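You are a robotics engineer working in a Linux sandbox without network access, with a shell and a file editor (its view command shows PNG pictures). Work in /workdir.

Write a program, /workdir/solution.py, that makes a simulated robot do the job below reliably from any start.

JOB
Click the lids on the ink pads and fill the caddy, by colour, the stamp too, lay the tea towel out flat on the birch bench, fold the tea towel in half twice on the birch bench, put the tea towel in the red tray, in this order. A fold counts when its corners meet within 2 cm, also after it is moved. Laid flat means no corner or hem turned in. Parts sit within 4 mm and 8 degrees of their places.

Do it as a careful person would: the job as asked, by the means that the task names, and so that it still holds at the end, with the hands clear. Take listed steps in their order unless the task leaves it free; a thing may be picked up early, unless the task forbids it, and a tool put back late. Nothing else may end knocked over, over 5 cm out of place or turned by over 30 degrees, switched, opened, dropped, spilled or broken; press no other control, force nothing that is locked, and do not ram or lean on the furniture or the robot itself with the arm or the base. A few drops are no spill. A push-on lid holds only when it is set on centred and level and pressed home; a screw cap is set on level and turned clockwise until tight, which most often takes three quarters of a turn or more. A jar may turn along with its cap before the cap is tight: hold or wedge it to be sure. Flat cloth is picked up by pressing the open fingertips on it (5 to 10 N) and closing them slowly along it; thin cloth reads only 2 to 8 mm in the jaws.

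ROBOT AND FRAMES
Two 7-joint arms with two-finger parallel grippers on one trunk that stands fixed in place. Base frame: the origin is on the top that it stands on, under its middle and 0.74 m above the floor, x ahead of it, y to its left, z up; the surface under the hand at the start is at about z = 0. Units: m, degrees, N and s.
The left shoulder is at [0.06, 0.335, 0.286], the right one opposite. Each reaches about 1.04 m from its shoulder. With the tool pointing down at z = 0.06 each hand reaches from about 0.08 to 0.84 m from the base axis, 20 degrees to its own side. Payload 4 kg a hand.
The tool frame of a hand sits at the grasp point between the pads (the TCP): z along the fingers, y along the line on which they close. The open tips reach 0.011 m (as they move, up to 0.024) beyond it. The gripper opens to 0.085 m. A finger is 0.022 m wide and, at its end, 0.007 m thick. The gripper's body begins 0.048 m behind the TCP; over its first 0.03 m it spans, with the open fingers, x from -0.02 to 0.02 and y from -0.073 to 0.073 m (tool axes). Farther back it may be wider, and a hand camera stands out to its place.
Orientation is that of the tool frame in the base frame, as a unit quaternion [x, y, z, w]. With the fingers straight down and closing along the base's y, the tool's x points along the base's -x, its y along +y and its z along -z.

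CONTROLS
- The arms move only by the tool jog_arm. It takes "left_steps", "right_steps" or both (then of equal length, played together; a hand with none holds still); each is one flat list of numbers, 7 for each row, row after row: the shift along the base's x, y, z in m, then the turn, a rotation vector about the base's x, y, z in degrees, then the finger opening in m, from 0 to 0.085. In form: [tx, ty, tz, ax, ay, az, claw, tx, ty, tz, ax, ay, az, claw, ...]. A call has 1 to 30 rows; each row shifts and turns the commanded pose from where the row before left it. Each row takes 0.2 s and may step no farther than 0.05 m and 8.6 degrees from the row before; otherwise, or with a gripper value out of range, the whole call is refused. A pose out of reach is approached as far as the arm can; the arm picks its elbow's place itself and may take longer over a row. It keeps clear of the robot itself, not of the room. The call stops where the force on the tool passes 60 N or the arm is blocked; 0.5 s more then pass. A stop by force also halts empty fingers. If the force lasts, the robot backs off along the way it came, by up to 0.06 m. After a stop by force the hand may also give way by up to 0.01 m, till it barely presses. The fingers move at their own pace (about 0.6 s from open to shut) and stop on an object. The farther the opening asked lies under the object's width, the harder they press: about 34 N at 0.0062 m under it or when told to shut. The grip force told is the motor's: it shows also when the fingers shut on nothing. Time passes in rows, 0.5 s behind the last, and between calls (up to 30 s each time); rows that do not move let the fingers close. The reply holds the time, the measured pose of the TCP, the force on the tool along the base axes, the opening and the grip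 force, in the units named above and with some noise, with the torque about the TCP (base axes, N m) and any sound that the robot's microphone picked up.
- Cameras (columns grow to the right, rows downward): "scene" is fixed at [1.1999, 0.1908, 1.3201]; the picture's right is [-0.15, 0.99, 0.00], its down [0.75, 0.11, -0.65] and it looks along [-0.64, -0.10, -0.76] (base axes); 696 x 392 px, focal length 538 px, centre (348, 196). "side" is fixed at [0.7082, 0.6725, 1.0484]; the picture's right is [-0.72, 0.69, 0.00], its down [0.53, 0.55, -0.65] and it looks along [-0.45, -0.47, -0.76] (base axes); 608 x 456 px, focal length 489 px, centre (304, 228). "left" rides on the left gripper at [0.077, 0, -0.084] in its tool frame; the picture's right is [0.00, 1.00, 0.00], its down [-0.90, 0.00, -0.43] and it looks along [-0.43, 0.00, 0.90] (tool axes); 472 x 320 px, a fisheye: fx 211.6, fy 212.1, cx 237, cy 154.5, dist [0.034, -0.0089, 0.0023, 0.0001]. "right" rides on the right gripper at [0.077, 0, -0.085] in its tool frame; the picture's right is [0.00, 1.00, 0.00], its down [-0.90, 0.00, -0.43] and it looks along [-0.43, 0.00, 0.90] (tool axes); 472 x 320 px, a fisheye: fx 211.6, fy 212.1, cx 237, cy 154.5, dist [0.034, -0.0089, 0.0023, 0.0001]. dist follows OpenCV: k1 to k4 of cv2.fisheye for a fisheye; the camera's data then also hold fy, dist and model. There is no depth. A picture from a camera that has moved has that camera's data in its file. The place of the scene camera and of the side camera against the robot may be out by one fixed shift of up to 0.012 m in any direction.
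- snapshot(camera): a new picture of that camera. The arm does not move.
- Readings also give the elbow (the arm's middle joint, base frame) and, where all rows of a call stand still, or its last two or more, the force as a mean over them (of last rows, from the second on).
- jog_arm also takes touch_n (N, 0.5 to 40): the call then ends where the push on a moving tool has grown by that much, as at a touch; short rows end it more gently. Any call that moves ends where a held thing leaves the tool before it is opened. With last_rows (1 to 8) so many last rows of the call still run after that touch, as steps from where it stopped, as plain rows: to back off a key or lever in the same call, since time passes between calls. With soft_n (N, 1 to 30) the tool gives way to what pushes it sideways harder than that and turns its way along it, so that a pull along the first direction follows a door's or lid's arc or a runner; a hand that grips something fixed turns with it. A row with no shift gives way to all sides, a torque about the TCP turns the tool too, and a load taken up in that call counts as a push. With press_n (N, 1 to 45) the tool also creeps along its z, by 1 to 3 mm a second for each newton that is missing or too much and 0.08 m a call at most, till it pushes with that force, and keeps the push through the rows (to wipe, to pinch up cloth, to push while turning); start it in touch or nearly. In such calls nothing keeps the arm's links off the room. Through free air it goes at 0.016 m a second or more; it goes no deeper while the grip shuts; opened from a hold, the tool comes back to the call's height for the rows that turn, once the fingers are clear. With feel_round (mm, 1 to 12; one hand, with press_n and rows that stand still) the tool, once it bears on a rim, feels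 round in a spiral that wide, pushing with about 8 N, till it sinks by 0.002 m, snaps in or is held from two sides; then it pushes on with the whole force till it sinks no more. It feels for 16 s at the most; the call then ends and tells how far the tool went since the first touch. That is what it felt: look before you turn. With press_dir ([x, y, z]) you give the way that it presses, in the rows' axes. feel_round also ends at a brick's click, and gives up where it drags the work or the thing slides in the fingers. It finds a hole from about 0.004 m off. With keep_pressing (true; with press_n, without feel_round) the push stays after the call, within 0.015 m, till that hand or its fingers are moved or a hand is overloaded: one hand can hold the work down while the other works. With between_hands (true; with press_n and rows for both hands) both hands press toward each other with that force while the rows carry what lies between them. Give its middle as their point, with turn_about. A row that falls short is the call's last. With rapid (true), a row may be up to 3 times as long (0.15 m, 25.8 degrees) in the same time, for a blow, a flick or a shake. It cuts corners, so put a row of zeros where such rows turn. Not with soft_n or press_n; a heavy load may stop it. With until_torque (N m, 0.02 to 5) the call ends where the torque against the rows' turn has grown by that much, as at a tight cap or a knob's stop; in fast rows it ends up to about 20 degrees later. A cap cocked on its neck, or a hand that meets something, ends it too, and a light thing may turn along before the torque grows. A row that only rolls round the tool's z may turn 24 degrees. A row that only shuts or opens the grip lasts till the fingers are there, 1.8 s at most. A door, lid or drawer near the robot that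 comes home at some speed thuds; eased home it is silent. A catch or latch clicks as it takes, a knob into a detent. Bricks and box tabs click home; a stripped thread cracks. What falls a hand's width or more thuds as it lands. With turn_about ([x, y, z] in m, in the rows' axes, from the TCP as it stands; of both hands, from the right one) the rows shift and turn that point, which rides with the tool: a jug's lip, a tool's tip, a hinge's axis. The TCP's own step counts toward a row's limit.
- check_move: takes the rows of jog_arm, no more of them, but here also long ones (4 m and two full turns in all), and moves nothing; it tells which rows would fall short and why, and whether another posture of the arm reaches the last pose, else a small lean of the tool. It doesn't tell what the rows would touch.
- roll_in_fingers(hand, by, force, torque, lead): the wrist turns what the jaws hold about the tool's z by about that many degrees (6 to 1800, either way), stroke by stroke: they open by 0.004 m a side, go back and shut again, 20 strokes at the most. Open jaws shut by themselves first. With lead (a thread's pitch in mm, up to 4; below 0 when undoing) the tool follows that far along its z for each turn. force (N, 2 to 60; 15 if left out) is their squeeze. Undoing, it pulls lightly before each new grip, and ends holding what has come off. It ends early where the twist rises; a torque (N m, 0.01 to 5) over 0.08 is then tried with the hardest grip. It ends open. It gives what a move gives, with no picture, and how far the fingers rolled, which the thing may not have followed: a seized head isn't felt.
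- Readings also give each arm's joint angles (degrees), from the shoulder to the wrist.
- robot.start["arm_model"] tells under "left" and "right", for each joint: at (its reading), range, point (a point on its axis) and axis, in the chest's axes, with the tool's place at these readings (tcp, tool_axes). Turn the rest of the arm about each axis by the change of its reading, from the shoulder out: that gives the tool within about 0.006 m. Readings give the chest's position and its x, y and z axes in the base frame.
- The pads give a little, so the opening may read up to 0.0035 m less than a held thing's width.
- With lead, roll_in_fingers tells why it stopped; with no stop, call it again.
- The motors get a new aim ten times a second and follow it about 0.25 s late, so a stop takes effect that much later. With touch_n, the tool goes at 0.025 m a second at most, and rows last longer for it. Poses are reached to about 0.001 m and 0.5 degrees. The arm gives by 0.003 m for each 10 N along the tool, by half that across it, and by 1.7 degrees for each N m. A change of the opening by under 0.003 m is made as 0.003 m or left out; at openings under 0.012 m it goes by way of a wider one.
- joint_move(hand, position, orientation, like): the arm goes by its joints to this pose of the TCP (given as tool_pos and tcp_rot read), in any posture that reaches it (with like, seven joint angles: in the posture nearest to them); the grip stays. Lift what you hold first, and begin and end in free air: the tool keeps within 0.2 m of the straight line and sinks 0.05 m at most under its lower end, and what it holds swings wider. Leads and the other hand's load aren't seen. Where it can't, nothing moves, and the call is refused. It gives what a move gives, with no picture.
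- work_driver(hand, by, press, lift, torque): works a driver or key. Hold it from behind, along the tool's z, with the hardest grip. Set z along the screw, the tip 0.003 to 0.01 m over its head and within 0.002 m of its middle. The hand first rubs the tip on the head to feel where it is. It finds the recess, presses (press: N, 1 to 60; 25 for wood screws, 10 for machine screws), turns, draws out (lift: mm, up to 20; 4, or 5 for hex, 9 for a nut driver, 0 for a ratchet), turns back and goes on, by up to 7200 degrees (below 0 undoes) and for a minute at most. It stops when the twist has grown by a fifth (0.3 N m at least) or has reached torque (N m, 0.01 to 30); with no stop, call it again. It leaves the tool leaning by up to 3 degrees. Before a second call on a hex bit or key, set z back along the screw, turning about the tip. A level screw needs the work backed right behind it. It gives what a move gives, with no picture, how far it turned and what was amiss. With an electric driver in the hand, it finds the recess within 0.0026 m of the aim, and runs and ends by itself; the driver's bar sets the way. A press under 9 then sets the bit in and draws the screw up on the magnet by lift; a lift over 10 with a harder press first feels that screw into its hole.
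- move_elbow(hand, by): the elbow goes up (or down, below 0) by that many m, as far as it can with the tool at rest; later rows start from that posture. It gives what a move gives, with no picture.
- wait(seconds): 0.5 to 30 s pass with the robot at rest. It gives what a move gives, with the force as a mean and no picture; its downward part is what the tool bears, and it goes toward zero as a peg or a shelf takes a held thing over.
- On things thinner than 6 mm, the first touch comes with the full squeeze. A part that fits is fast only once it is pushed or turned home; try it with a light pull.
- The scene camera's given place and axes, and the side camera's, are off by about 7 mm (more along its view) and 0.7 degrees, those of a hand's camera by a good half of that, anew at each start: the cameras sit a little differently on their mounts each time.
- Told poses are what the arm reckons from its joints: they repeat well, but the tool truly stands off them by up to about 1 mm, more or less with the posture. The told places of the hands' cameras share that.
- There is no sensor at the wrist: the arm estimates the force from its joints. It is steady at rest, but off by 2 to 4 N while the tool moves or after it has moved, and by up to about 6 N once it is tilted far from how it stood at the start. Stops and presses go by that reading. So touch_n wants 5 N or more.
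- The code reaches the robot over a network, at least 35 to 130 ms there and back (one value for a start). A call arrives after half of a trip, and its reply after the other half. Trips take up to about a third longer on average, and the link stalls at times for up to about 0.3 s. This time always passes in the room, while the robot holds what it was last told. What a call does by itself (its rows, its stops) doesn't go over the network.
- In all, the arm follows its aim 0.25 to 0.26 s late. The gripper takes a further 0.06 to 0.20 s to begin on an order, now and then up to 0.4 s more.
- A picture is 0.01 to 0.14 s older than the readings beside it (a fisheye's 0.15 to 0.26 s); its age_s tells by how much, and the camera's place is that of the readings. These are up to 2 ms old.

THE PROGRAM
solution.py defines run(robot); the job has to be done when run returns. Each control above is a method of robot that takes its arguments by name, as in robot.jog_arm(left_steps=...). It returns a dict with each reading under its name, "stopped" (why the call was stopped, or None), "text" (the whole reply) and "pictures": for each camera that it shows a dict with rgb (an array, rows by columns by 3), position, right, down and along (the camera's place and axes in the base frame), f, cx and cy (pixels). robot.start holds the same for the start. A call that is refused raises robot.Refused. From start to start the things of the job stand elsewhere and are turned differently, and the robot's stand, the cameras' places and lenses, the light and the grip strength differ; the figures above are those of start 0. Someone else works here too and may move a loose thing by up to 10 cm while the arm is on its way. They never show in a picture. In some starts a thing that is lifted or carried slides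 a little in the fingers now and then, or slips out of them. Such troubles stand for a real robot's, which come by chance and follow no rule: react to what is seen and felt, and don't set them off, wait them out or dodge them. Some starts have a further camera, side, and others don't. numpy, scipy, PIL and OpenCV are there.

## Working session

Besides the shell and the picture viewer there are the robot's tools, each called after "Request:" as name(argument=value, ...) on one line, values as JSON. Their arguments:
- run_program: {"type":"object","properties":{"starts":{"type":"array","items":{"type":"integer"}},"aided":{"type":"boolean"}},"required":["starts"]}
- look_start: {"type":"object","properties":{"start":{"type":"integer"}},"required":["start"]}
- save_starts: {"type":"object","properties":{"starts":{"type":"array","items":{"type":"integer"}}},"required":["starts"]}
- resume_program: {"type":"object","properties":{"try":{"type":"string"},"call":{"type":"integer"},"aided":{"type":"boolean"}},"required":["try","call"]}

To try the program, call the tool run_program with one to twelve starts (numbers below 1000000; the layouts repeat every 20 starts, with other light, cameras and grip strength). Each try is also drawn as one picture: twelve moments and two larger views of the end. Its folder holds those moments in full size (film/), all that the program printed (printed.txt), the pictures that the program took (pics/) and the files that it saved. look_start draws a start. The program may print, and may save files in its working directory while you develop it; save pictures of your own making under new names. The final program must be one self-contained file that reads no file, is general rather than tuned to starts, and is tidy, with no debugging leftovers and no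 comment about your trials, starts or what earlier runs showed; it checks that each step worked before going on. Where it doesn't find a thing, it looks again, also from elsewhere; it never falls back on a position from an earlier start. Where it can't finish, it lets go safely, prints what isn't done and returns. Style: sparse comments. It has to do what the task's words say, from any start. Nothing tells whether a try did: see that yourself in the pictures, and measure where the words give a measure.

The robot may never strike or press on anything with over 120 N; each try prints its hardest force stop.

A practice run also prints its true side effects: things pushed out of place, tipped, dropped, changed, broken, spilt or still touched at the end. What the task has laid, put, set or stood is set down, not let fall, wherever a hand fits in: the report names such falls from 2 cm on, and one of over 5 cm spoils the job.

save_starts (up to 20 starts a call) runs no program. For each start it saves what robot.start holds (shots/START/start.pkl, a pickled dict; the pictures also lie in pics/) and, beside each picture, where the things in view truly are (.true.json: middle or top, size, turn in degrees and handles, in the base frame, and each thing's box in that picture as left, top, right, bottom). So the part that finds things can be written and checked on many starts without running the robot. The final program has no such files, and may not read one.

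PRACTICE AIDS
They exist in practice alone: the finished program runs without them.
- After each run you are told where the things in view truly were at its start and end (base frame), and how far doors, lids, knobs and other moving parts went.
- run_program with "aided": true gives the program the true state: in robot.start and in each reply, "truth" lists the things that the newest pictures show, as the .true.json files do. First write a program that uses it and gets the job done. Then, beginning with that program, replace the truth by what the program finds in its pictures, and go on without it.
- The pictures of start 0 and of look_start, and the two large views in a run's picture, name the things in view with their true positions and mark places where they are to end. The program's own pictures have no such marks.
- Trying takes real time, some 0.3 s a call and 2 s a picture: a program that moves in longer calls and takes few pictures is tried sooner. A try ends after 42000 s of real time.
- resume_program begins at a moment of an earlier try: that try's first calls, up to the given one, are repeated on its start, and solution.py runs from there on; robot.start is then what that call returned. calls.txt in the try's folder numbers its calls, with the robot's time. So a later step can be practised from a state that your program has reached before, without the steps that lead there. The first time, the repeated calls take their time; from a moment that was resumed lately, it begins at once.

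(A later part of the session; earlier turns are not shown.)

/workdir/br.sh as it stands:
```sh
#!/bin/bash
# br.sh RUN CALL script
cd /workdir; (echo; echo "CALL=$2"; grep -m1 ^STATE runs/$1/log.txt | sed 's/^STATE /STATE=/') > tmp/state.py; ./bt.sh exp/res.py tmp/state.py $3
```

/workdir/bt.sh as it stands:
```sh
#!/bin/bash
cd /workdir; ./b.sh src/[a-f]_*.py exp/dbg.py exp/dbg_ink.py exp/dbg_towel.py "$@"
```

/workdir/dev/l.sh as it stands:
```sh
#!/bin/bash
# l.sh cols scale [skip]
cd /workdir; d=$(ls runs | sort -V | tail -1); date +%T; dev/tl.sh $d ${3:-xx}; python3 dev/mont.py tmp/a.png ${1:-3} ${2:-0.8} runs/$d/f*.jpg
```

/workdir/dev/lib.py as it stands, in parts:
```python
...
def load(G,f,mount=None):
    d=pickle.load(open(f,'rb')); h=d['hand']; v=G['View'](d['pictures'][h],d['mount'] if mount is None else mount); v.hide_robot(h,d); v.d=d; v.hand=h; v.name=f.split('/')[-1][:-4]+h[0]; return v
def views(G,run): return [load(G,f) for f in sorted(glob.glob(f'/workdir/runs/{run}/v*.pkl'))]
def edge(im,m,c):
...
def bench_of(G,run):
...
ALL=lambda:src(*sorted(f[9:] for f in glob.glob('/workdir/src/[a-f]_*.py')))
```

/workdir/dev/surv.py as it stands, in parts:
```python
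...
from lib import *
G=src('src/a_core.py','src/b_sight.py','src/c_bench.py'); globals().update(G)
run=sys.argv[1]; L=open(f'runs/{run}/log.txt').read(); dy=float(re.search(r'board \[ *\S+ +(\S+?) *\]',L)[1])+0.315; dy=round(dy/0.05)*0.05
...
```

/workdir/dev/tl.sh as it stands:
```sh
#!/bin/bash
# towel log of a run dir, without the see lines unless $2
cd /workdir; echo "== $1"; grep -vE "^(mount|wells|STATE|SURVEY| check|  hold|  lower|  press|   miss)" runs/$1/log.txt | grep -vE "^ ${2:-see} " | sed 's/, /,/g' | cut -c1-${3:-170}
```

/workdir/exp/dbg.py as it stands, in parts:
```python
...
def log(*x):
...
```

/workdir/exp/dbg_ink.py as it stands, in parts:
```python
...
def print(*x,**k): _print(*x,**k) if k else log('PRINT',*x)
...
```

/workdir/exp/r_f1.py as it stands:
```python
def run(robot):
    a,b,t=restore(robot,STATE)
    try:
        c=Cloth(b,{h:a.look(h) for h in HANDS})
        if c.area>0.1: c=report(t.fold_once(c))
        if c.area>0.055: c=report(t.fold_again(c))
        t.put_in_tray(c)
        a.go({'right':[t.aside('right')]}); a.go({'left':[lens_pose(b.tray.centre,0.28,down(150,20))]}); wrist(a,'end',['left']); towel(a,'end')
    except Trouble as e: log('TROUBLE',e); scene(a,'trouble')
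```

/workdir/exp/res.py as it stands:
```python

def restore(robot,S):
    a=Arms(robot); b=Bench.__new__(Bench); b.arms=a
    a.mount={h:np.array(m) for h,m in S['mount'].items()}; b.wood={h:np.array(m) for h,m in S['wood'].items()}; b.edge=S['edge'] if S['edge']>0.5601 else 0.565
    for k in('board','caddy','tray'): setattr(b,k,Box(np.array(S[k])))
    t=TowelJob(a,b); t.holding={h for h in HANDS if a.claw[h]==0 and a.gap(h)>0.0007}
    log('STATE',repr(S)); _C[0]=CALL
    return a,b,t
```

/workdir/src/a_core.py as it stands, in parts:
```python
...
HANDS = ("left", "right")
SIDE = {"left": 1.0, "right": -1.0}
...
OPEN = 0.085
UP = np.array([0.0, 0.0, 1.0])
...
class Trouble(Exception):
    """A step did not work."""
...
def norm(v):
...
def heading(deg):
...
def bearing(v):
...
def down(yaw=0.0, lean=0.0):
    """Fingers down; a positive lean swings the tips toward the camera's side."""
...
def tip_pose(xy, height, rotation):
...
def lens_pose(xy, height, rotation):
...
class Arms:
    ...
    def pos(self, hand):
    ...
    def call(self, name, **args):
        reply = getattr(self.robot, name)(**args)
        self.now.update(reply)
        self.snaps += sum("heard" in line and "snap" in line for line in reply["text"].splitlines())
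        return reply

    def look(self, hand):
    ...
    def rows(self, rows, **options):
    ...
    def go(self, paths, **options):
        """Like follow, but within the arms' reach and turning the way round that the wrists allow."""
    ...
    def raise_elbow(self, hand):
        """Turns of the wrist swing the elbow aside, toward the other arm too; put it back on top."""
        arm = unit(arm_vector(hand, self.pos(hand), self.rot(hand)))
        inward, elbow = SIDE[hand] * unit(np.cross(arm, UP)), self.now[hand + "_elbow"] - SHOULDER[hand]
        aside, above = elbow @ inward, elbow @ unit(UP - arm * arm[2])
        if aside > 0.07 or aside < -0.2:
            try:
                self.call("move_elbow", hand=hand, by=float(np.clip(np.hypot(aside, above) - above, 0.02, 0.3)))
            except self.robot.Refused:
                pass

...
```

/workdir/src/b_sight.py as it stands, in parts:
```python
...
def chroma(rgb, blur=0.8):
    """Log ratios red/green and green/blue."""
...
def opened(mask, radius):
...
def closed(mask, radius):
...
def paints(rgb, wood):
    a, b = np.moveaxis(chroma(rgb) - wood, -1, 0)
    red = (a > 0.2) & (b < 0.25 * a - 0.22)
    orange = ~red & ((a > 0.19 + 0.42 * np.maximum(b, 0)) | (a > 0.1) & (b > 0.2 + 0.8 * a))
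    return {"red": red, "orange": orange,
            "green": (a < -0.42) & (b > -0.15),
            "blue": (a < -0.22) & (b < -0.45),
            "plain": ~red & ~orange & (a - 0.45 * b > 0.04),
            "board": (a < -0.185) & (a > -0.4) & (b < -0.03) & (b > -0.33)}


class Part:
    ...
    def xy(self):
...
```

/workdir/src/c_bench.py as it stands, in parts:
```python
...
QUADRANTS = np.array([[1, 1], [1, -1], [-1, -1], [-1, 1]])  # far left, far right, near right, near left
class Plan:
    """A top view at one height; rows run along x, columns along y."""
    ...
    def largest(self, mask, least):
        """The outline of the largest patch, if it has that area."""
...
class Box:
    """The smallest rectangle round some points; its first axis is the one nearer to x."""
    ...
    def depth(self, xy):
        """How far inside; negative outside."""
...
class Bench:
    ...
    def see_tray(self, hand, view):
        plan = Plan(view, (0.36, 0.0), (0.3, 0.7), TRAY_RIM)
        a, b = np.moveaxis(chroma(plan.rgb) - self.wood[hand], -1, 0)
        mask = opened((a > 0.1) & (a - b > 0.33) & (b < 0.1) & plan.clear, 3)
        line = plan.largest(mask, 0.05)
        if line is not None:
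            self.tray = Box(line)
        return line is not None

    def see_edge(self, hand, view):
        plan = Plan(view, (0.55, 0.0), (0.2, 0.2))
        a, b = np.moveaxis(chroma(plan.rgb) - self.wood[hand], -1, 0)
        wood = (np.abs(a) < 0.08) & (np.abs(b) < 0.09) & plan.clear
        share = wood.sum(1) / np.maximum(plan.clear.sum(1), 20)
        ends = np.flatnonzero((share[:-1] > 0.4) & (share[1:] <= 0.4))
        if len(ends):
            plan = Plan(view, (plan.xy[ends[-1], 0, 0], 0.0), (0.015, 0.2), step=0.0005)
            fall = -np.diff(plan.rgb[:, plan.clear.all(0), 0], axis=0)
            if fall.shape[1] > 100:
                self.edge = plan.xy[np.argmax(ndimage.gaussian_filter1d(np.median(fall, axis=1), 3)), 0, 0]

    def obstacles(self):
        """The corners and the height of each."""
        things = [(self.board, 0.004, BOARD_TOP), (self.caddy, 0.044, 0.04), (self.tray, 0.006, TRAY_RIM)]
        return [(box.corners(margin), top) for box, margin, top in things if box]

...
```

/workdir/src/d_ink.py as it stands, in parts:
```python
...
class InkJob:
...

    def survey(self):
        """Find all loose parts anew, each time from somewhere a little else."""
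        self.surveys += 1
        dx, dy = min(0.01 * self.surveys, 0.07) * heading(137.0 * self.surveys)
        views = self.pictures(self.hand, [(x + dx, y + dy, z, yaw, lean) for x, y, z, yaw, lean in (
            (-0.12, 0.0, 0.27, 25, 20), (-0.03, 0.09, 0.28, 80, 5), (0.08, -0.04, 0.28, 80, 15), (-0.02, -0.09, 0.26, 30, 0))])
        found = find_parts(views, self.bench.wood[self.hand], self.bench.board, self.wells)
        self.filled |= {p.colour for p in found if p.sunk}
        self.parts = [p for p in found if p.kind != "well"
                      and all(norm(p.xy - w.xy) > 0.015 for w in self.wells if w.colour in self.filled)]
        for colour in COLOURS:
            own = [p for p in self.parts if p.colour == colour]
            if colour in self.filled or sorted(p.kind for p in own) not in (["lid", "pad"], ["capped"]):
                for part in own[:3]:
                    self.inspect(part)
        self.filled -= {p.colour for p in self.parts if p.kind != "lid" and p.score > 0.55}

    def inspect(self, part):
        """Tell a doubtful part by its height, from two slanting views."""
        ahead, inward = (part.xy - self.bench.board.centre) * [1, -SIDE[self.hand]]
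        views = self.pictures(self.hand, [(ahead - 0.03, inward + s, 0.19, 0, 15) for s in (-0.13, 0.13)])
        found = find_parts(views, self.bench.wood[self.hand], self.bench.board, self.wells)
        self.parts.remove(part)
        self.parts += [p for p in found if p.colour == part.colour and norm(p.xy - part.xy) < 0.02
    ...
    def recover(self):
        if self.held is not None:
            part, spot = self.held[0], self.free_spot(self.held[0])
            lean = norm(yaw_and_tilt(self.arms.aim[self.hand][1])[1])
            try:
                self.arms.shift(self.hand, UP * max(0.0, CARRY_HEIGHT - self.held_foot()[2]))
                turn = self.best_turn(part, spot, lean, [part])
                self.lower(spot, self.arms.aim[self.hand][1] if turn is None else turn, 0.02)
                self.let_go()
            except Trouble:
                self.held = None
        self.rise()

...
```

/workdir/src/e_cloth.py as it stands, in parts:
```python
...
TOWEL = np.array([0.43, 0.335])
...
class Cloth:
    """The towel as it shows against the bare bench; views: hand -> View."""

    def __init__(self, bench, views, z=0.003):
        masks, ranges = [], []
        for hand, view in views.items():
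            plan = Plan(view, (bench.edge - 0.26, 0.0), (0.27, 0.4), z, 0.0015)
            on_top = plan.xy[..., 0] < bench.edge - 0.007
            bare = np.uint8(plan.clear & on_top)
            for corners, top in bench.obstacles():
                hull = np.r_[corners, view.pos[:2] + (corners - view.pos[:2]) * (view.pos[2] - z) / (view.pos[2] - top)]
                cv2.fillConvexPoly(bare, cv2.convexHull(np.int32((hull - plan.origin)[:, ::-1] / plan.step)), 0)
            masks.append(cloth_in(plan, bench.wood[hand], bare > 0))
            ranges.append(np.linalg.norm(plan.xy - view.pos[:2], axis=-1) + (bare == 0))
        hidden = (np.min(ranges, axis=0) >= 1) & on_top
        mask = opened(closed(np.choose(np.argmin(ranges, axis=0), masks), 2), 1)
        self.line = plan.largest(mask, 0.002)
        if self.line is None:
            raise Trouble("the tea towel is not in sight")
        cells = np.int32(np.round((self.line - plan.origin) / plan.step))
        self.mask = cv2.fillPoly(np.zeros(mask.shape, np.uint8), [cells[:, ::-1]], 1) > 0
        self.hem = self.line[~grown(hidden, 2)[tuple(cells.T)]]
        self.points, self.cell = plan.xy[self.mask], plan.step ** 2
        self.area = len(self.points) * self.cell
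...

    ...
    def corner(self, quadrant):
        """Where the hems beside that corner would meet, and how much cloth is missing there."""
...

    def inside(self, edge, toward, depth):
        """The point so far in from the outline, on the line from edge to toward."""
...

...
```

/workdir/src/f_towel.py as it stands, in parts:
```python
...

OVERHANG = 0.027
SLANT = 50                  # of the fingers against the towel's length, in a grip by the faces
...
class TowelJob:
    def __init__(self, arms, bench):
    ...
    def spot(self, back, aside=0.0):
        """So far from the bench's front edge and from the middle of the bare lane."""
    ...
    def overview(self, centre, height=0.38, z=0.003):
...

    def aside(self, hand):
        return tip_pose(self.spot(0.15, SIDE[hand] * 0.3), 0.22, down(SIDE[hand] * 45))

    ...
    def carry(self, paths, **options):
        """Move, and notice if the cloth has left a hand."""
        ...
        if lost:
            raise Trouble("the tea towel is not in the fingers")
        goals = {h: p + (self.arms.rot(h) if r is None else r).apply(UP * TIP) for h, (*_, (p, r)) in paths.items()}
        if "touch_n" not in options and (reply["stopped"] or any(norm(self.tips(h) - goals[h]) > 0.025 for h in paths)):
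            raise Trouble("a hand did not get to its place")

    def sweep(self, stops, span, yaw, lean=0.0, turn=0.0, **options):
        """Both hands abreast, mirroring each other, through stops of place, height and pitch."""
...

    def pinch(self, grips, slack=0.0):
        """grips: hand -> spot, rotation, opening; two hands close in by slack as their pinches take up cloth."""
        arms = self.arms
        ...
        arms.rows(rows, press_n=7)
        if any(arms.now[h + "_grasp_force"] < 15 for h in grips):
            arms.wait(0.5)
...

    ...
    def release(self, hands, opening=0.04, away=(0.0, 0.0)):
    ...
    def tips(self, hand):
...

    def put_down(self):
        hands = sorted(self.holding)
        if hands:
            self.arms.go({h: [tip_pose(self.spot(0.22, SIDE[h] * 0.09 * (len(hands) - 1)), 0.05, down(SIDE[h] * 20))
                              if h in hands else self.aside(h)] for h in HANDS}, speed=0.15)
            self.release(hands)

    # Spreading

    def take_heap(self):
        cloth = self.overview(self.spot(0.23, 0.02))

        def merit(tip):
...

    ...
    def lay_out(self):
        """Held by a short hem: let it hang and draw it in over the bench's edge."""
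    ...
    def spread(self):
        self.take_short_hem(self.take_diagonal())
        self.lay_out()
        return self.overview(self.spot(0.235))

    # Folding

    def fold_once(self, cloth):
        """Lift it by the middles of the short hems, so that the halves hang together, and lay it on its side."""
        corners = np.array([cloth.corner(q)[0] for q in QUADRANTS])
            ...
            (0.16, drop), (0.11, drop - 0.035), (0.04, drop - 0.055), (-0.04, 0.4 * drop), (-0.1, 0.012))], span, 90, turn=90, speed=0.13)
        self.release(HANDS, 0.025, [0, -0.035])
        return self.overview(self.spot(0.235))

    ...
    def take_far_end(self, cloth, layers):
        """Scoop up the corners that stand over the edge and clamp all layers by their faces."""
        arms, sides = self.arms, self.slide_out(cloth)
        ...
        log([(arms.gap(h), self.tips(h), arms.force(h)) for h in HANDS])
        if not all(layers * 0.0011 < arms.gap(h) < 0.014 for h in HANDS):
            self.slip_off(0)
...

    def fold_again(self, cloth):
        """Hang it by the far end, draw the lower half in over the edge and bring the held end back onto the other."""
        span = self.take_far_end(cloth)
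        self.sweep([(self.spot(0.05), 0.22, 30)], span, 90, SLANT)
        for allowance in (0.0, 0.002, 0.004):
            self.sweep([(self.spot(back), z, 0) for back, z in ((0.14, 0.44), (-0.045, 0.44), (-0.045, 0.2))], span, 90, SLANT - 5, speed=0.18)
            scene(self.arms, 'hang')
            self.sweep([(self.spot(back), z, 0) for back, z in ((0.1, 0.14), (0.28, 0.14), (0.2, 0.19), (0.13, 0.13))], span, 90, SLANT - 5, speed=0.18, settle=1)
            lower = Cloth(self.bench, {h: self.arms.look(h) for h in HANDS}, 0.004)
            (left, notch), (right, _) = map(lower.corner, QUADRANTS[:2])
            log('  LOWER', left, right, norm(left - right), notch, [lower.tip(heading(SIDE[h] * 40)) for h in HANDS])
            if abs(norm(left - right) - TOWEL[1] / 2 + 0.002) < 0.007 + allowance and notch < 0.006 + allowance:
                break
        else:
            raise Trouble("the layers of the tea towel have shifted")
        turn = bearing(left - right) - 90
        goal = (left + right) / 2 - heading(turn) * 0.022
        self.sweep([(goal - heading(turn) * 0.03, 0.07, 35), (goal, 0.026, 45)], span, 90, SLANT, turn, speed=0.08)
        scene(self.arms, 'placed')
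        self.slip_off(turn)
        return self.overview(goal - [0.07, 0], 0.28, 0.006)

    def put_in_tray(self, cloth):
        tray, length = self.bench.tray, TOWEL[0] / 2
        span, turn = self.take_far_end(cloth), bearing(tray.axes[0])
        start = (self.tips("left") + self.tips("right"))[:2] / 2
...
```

View /workdir/tmp/a.png

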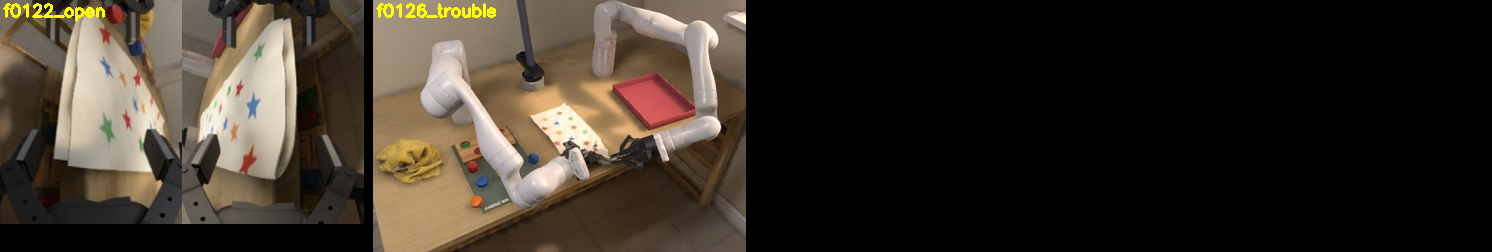

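```bash
cd /workdir && sed -i 's/span = self.take_far_end(cloth)/span = self.take_far_end(cloth, 2)/; s/span, turn = self.take_far_end(cloth)/span, turn = self.take_far_end(cloth, 4)/' src/f_towel.py && ./br.sh 031_start11 112 exp/r_f1.py; python3 -m pyflakes solution.py 2>&1 | head -3; python3 -m pylint --version 2>&1 | head -1
```

```text
python3.13: No module named pyflakes
python3.13: No module named pylint
```

Request:
resume_program(try="031_start11", call=112, aided=true)

```text
start 11: the program ran to its end; ended at 310 s after 40 calls; force stops 0; side effects: none; picture: runs/045_start11/film.png
truly, at the start (base frame, m): round ink pad middle [0.345, -0.393, 0.02], turned -172.0 degrees; round ink pad middle [0.408, -0.196, 0.018], turned -162.0 degrees; round ink pad middle [0.484, -0.315, 0.02], turned 90.0 degrees; round ink pad middle [0.357, -0.264, 0.02], turned 3.0 degrees; star stamp middle [0.418, -0.315, 0.031], turned 90.0 degrees; ink pad lid middle [0.505, -0.206, 0.014], turned 121.0 degrees; ink pad lid middle [0.418, -0.387, 0.014], turned -90.0 degrees; ink pad lid middle [0.352, -0.315, 0.014], turned -90.0 degrees; ink pad lid middle [0.482, -0.43, 0.013], turned 125.0 degrees; tea towel middle [0.352, 0.021, 0.022], its own corners [[0.455, 0.097, 0.001], [0.362, 0.045, 0.001], [0.251, 0.071, 0.001], [0.42, -0.04, 0.001]], 20% lying open; birch bench top [0.165, 0.03, 0.0], turned 90.0 degrees; towel tray top [0.353, 0.378, 0.004], turned 84.0 degrees; ink board middle [0.36, -0.315, 0.003], turned 90.0 degrees; ink caddy middle [0.258, -0.315, 0.013], turned 90.0 degrees; red tray middle [0.353, 0.378, 0.018], turned 84.0 degrees
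truly, at the end (base frame, m): round ink pad middle [0.345, -0.393, 0.02], turned -172.0 degrees; round ink pad middle [0.408, -0.196, 0.018], turned -162.0 degrees; round ink pad middle [0.484, -0.315, 0.02], turned 90.0 degrees; round ink pad middle [0.357, -0.264, 0.02], turned 3.0 degrees; star stamp middle [0.418, -0.315, 0.031], turned 90.0 degrees; ink pad lid middle [0.505, -0.203, 0.014], turned 122.0 degrees; ink pad lid middle [0.418, -0.387, 0.014], turned -90.0 degrees; ink pad lid middle [0.352, -0.315, 0.014], turned -90.0 degrees; ink pad lid middle [0.482, -0.43, 0.013], turned 125.0 degrees; tea towel middle [0.527, 0.012, -0.019], its own corners [[0.587, 0.087, -0.007], [0.58, 0.094, -0.003], [0.569, 0.105, -0.119], [0.572, 0.102, -0.122]], 18% lying open; birch bench top [0.165, 0.03, 0.0], turned 90.0 degrees; towel tray top [0.353, 0.378, 0.004], turned 84.0 degrees; ink board middle [0.36, -0.315, 0.003], turned 90.0 degrees; red tray middle [0.353, 0.378, 0.018], turned 84.0 degrees; ink caddy middle [0.258, -0.315, 0.013], turned 90.0 degrees
```

```bash
cd /workdir && rm runs/045*/f0114_plan.jpg; dev/l.sh 4 0.7 elbow
```

```text
09:58:44
== 045_start11
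 see c 114 t 220.2 [[537,47,2],[529,50,2],[100,52,6],[99,48,2]] 0.5 0.016
[(array([0.552 ,0.0319]),array([0.5518,0.0285,0.0054])),(array([ 0.552 ,-0.0948]),array([ 0.5515,-0.0921, 0.0044]))]
open c 125 t 246.2 [[588,44,16],[582,47,12],[154,61,6],[153,58,2]] 0.5 0.021
[(0.0023,array([0.5781,0.0255,0.0112]),array([-1.2,-2.7, 4.5])),(0.0029,array([ 0.5773,-0.0893, 0.008 ]),array([ 3.1, 0.3,-1.7]))]
 hang c 129 t 261.4 [[600,72,208],[599,78,201],[590,85,-229],[598,81,-229]] 0.04 0.208
 see c 132 t 265.9 [[425,72,138],[424,79,131],[573,98,-86],[573,102,-80]] 0.25 0.138
  LOWER [0.557  0.0958] [ 0.557  -0.0708] 0.1666 0.0005 [array([0.5568,0.0953]),array([ 0.5568,-0.0703])]
 placed c 134 t 269.9 [[542,85,33],[537,90,30],[571,98,-86],[571,102,-82]] 0.22 0.033
 see c 139 t 275.8 [[551,88,7],[542,94,6],[570,98,-86],[571,102,-82]] 0.22 0.023
SHAPE area 0.193 [171. 171.] [([557.0,96.0],1),([557.0,-72.0],0),([402.0,-86.0],1),([388.0,82.0],2)]
[(array([0.552 ,0.0775]),array([0.5513,0.0748,0.0071])),(array([ 0.552,-0.054]),array([ 0.5516,-0.0514, 0.0057]))]
open c 148 t 298.0 [[582,88,20],[575,93,17],[572,104,-115],[560,118,-84]] 0.19 0.022
[(0.0041,array([0.5778,0.0705,0.0083]),array([-1.3,-2.9, 2.5])),(0.0043,array([ 0.5783,-0.048 , 0.007 ]),array([ 3.4,-0.4, 1.7]))]
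TROUBLE not all layers of the tea towel are in the fingers
 trouble c 152 t 309.4 [[587,87,-7],[580,94,-3],[569,105,-119],[572,102,-122]] 0.18 0.021
```

View /workdir/tmp/a.png

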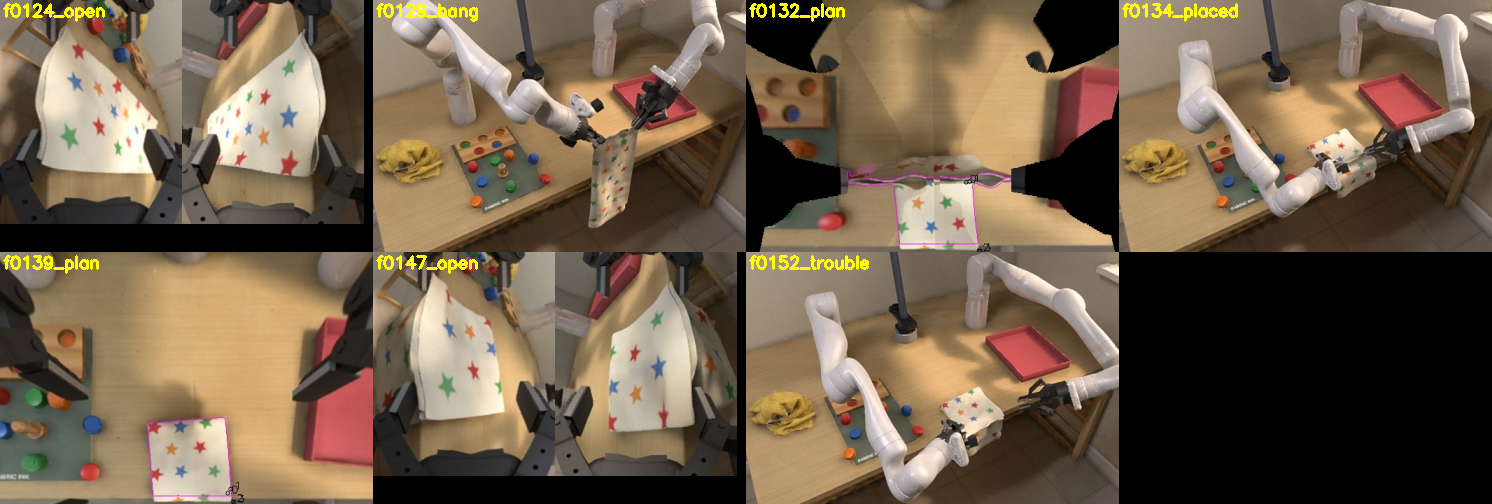

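```bash
cd /workdir && python3 - <<'E'
s=open('src/c_bench.py').read()
a=s.index("            plan = Plan(view, (plan.xy[ends[-1], 0, 0], 0.0)"); b=s.index("    def obstacles")
s=s[:a]+'''            self.edge = plan.xy[ends[-1], 0, 0]

    def sharpen_edge(self, views):
        places = []
        for view in views:
            plan = Plan(view, (self.edge, view.pos[1]), (0.02, 0.25), step=0.0005)
            fall = -np.diff(plan.rgb[:, plan.clear.all(0)] @ [1.0, 0.0, -0.5], axis=0)
            if fall.shape[1] > 300:
                fall = np.median(ndimage.gaussian_filter1d(fall, 4, axis=0), axis=1)
                places.append(plan.xy[np.argmax(fall), 0, 0])
        self.edge = np.mean(places or [self.edge])

'''+s[b:]
s=s.replace('''        a, b = np.moveaxis(chroma(plan.rgb) - self.wood[hand], -1, 0)
        mask = opened((a > 0.1) & (a - b > 0.33) & (b < 0.1) & plan.clear, 3)
        line = plan.largest(mask, 0.05)
''','''        line = plan.largest(opened(paints(plan.rgb, self.wood[hand])["tray"] & plan.clear, 3), 0.05)
''')
open('src/c_bench.py','w').write(s)
s=open('src/b_sight.py').read()
s=s.replace('''            "board": (a''','''            "tray": (a > 0.1) & (a - b > 0.33) & (b < 0.1),
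            "board": (a''')
open('src/b_sight.py','w').write(s)
s=open('src/a_core.py').read()
s=s.replace('''        reply = getattr(self.robot, name)(**args)
''','''        try:
            reply = getattr(self.robot, name)(**args)
        except self.robot.Refused as refusal:
            raise Trouble(f"the robot refused {name}: {refusal}") from refusal
''').replace('''            except self.robot.Refused:
                pass''','''            except Trouble:
                pass''')
open('src/a_core.py','w').write(s)

s=open('src/e_cloth.py').read()
s=s.replace('''    def __init__(self, bench, views, z=0.003):''','''    def __init__(self, bench, views, z=0.003, from_x=0.0):''')
s=s.replace("bare = np.uint8(plan.clear & on_top)","bare = np.uint8(plan.clear & on_top & (plan.xy[..., 0] > from_x))")
s=s.replace('''    def inside(self''','''    def shape(self):
        """The lengths of the left, right, far and near sides, and what is missing at the worst corner."""
        corners, missing = zip(*map(self.corner, QUADRANTS))
        return np.array([norm(corners[i] - corners[k]) for i, k in ((0, 3), (1, 2), (0, 1), (3, 2))]), max(missing)

    def inside(self''')
open('src/e_cloth.py','w').write(s)

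s=open('src/f_towel.py').read()
a=s.index("    def aside(self")
s=s[:a]+'''    def survey(self):
        """Take the bench's edge and the tray's place anew, from close by."""
        arms, bench = self.arms, self.bench
        arms.claw = dict.fromkeys(HANDS, OPEN)
        arms.go({h: [lens_pose(self.spot(0.06, SIDE[h] * 0.12), 0.3, down(SIDE[h] * 20, 20))] for h in HANDS}, settle=1)
        bench.sharpen_edge([arms.look(h) for h in HANDS])
        for height in (0.36, 0.44, 0.52):
            if bench.see_tray("left", self.view_of_tray(height)):
                return
        raise Trouble("the red tray is not in sight")

    def view_of_tray(self, height):
        self.arms.go({"left": [lens_pose(self.bench.tray.centre - [0, 0.03], height, down(90, 32))], "right": [self.aside("right")]}, settle=1)
        return self.arms.look("left")

    def cloth_in_tray(self):
        """The outline of what covers the tray's floor, or None."""
        tray = self.bench.tray
        plan = Plan(self.view_of_tray(0.36), tray.centre, 0.2, 0.01, 0.0015)
        red = paints(plan.rgb, self.bench.wood["left"])["tray"]
        return plan.largest(closed(opened(~red & plan.clear & (tray.depth(plan.xy) > 0.0), 3), 12), 0.006)

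'''+s[a:]
a=s.index("    def put_down"); b=s.index("    # Spreading")
s=s[:a]+'''    def put_down(self):
        """Get both hands up and free, with the towel on the bench."""
        arms, hands = self.arms, sorted(self.holding)
        arms.go({h: [(arms.aim[h][0] + UP * max(0.0, 0.14 - self.tips(h)[2]), None)] for h in HANDS}, speed=0.12)
        if hands:
            half = np.clip(self.span() / 2, 0.055, 0.09) * (len(hands) - 1)
            arms.go({h: [tip_pose(self.spot(0.22, SIDE[h] * half), z, down(SIDE[h] * 90, 40)) if h in hands else self.aside(h)
                         for z in (0.4, 0.05)] for h in HANDS}, speed=0.18)
            self.release(hands)

'''+s[b:]
s=s.replace('''    def take_heap(self):
        cloth = self.overview(self.spot(0.23, 0.02))
''','''    def take_from_tray(self):
        line = self.cloth_in_tray()
        if line is None:
            raise Trouble("the tea towel is not in sight")
        self.pinch({"left": ((3 * line.mean(0) + self.bench.tray.centre) / 4, down(90), 0.05)}, 0.02)
        self.carry({"left": [tip_pose(self.spot(0.17, 0.17), 0.42, down(120))]})
        return "left"

    def take_heap(self):
        try:
            cloth = self.overview(self.spot(0.23, 0.02))
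        except Trouble:
            return self.take_from_tray()
''')
a=s.index("    def pinch(self"); b=s.index("        if any(arms.now[h")
s=s[:a]+'''    def pinch(self, grips, top=0.006):
        """grips: hand -> spot, rotation, opening."""
        arms = self.arms
        for hand, (_, _, opening) in grips.items():
            arms.claw[hand] = opening
        for height, speed in ((top + 0.065, 0.22), (top, 0.08)):
            self.carry({h: [tip_pose(spot, height, rotation)] for h, (spot, rotation, _) in grips.items()}, speed=speed)
        arms.rows({h: [np.r_[np.zeros(6), arms.claw[h]]] * 5 + [np.zeros(7)] * 2 for h in grips}, press_n=7)
        arms.claw.update(dict.fromkeys(grips, 0.0))
'''+s[b:]
s=s.replace('''        self.lay_out()
        return self.overview(self.spot(0.235))
''','''        self.lay_out()
        cloth = self.overview(self.spot(0.235))
        sides, missing = cloth.shape()
        if cloth.area < 0.92 * TOWEL.prod() or missing > 0.011 or np.abs(sides - np.repeat(TOWEL, 2)).max() > 0.03:
            raise Trouble("the tea towel does not lie flat")
        return cloth
''')
s=s.replace('''    def fold_once(self''','''    def check_fold(self, cloth, size):
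        """Layers that miss each other make the outline too large or notch its corners."""
        sides, missing = cloth.shape()
        excess = sides - np.repeat(size, 2)
        if excess.max() > 0.011 or excess.min() < -0.02 or missing > 0.011 or cloth.area < 0.92 * size.prod():
            raise Trouble("the corners of the tea towel do not meet")
        return cloth

    def fold_once(self''')
s=s.replace('''[0, -0.035])
        return self.overview(self.spot(0.235))''','''[0, -0.035])
        return self.check_fold(self.overview(self.spot(0.235)), TOWEL / [1, 2])''')
a=s.index("    def fold_again"); b=s.index("    def put_in_tray")
s=s[:a]+'''    def fold_again(self, cloth):
        """Hang it by the far end, draw the lower half in over the edge and bring the held end back onto the other."""
        span, free = self.take_far_end(cloth, 2)
        self.sweep([(self.spot(0.05), 0.22, 30)], span, 90, SLANT)
        for allowance in (0.0, 0.002, 0.004):
            self.sweep([(self.spot(back), z, 0) for back, z in ((0.14, 0.45), (-0.045, 0.45), (-0.045, 0.31), (0.335, 0.27), (0.32, 0.2), (0.275, 0.13))],
                       span, 90, SLANT - 5, speed=0.18, settle=1)
            lower = Cloth(self.bench, {h: self.arms.look(h) for h in HANDS}, 0.004, self.tips("left")[0] + 0.02)
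            (left, notch), (right, _) = map(lower.corner, QUADRANTS[:2])
            log('  LOWER', left, right, norm(left - right), notch)
            if abs(norm(left - right) - TOWEL[1] / 2) < 0.006 + allowance and notch < 0.006 + allowance and left[0] < self.bench.edge - 0.015:
                break
        else:
            raise Trouble("the layers of the tea towel have shifted")
        turn = bearing(left - right) - 90
        goal = (left + right) / 2 - heading(turn) * (free + 0.003)
        self.sweep([(goal - heading(turn) * 0.03, 0.07, 35), (goal, 0.026, 45)], span, 90, SLANT, turn, speed=0.08)
        self.slip_off(turn)
        return self.check_fold(self.overview(goal - [0.07, 0], 0.28, 0.006), TOWEL / 2)

'''+s[b:]
s=s.replace("span, turn = self.take_far_end(cloth, 4), bearing","(span, _), turn = self.take_far_end(cloth, 4), bearing")
s=s.replace('''in the fingers")
        return self.span()

    def slip_off''','''in the fingers")
        return self.span(), OVERHANG - out

    def slip_off''').replace("layers * 0.0011 <","layers * 0.0007 <").replace("OVERHANG = 0.027","OVERHANG = 0.031")
s=s.replace('''        """Scoop up the corners that stand over the edge and clamp all layers by their faces."""''','''        """Clamp both far corners by their faces; tells the span and how much cloth lies beyond the fingertips."""''')
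s+='''        line = self.cloth_in_tray()
        log('TRAY', line is not None and (Box(line).half * 2000, cv2.contourArea(np.float32(line)) / TOWEL.prod(), tray.depth(line).min()))
        if line is None or np.abs(2 * np.sort(Box(line).half)[::-1] - TOWEL / 2).max() > 0.018 or tray.depth(line).min() < 0.002:
            raise Trouble("the tea towel does not lie folded in the tray")

    # The job

    def run(self):
        for _ in range(6):
            try:
                self.spread()
                self.survey()
                self.put_in_tray(self.fold_again(self.fold_once(self.overview(self.spot(0.235)))))
                return
            except Trouble as trouble:
                print(f"Starting on the tea towel again: {trouble}.")
                self.put_down()
        raise Trouble("the tea towel would not stay folded")
'''
open('src/f_towel.py','w').write(s)
import sys; sys.path.insert(0,'dev')
from lib import *
G=ALL()
for run in sorted(glob.glob('runs/019*')+glob.glob('runs/021*')):
    run=run[5:]; b=bench_of(G,run); o=[]
    for f in sorted(glob.glob(f'runs/{run}/v*.pkl'))[12:20]:
        v=load(G,f); b.edge=0.56; b.sharpen_edge([v]); o.append('%s%.1f(%.2f)'%(v.hand[0],b.edge*1000,v.pos[0]))
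    print(run,*o)
E
```

```text
019_start0 l563.5(0.32) r564.5(0.32) l561.5(0.46) r564.5(0.46) r564.0(0.39) l562.0(0.46) r565.0(0.46) l563.0(0.48)
019_start11 l562.0(0.33) r563.5(0.33) l564.5(0.47) l565.0(0.56) l564.5(0.56)
019_start15 l561.5(0.33) r560.0(0.33) l564.0(0.47) r562.5(0.47) l564.5(0.47) r560.0(0.47) r561.0(0.36)
021_start1 l562.0(0.33) r564.0(0.33) l565.0(0.44) l560.0(0.32)
021_start11 l564.0(0.32) r563.0(0.33) l564.0(0.43) l560.0(0.33) r564.0(0.43) l564.5(0.43) r560.0(0.29) l563.0(0.32)
021_start15 l563.5(0.33) r560.0(0.32) l564.5(0.44)
```

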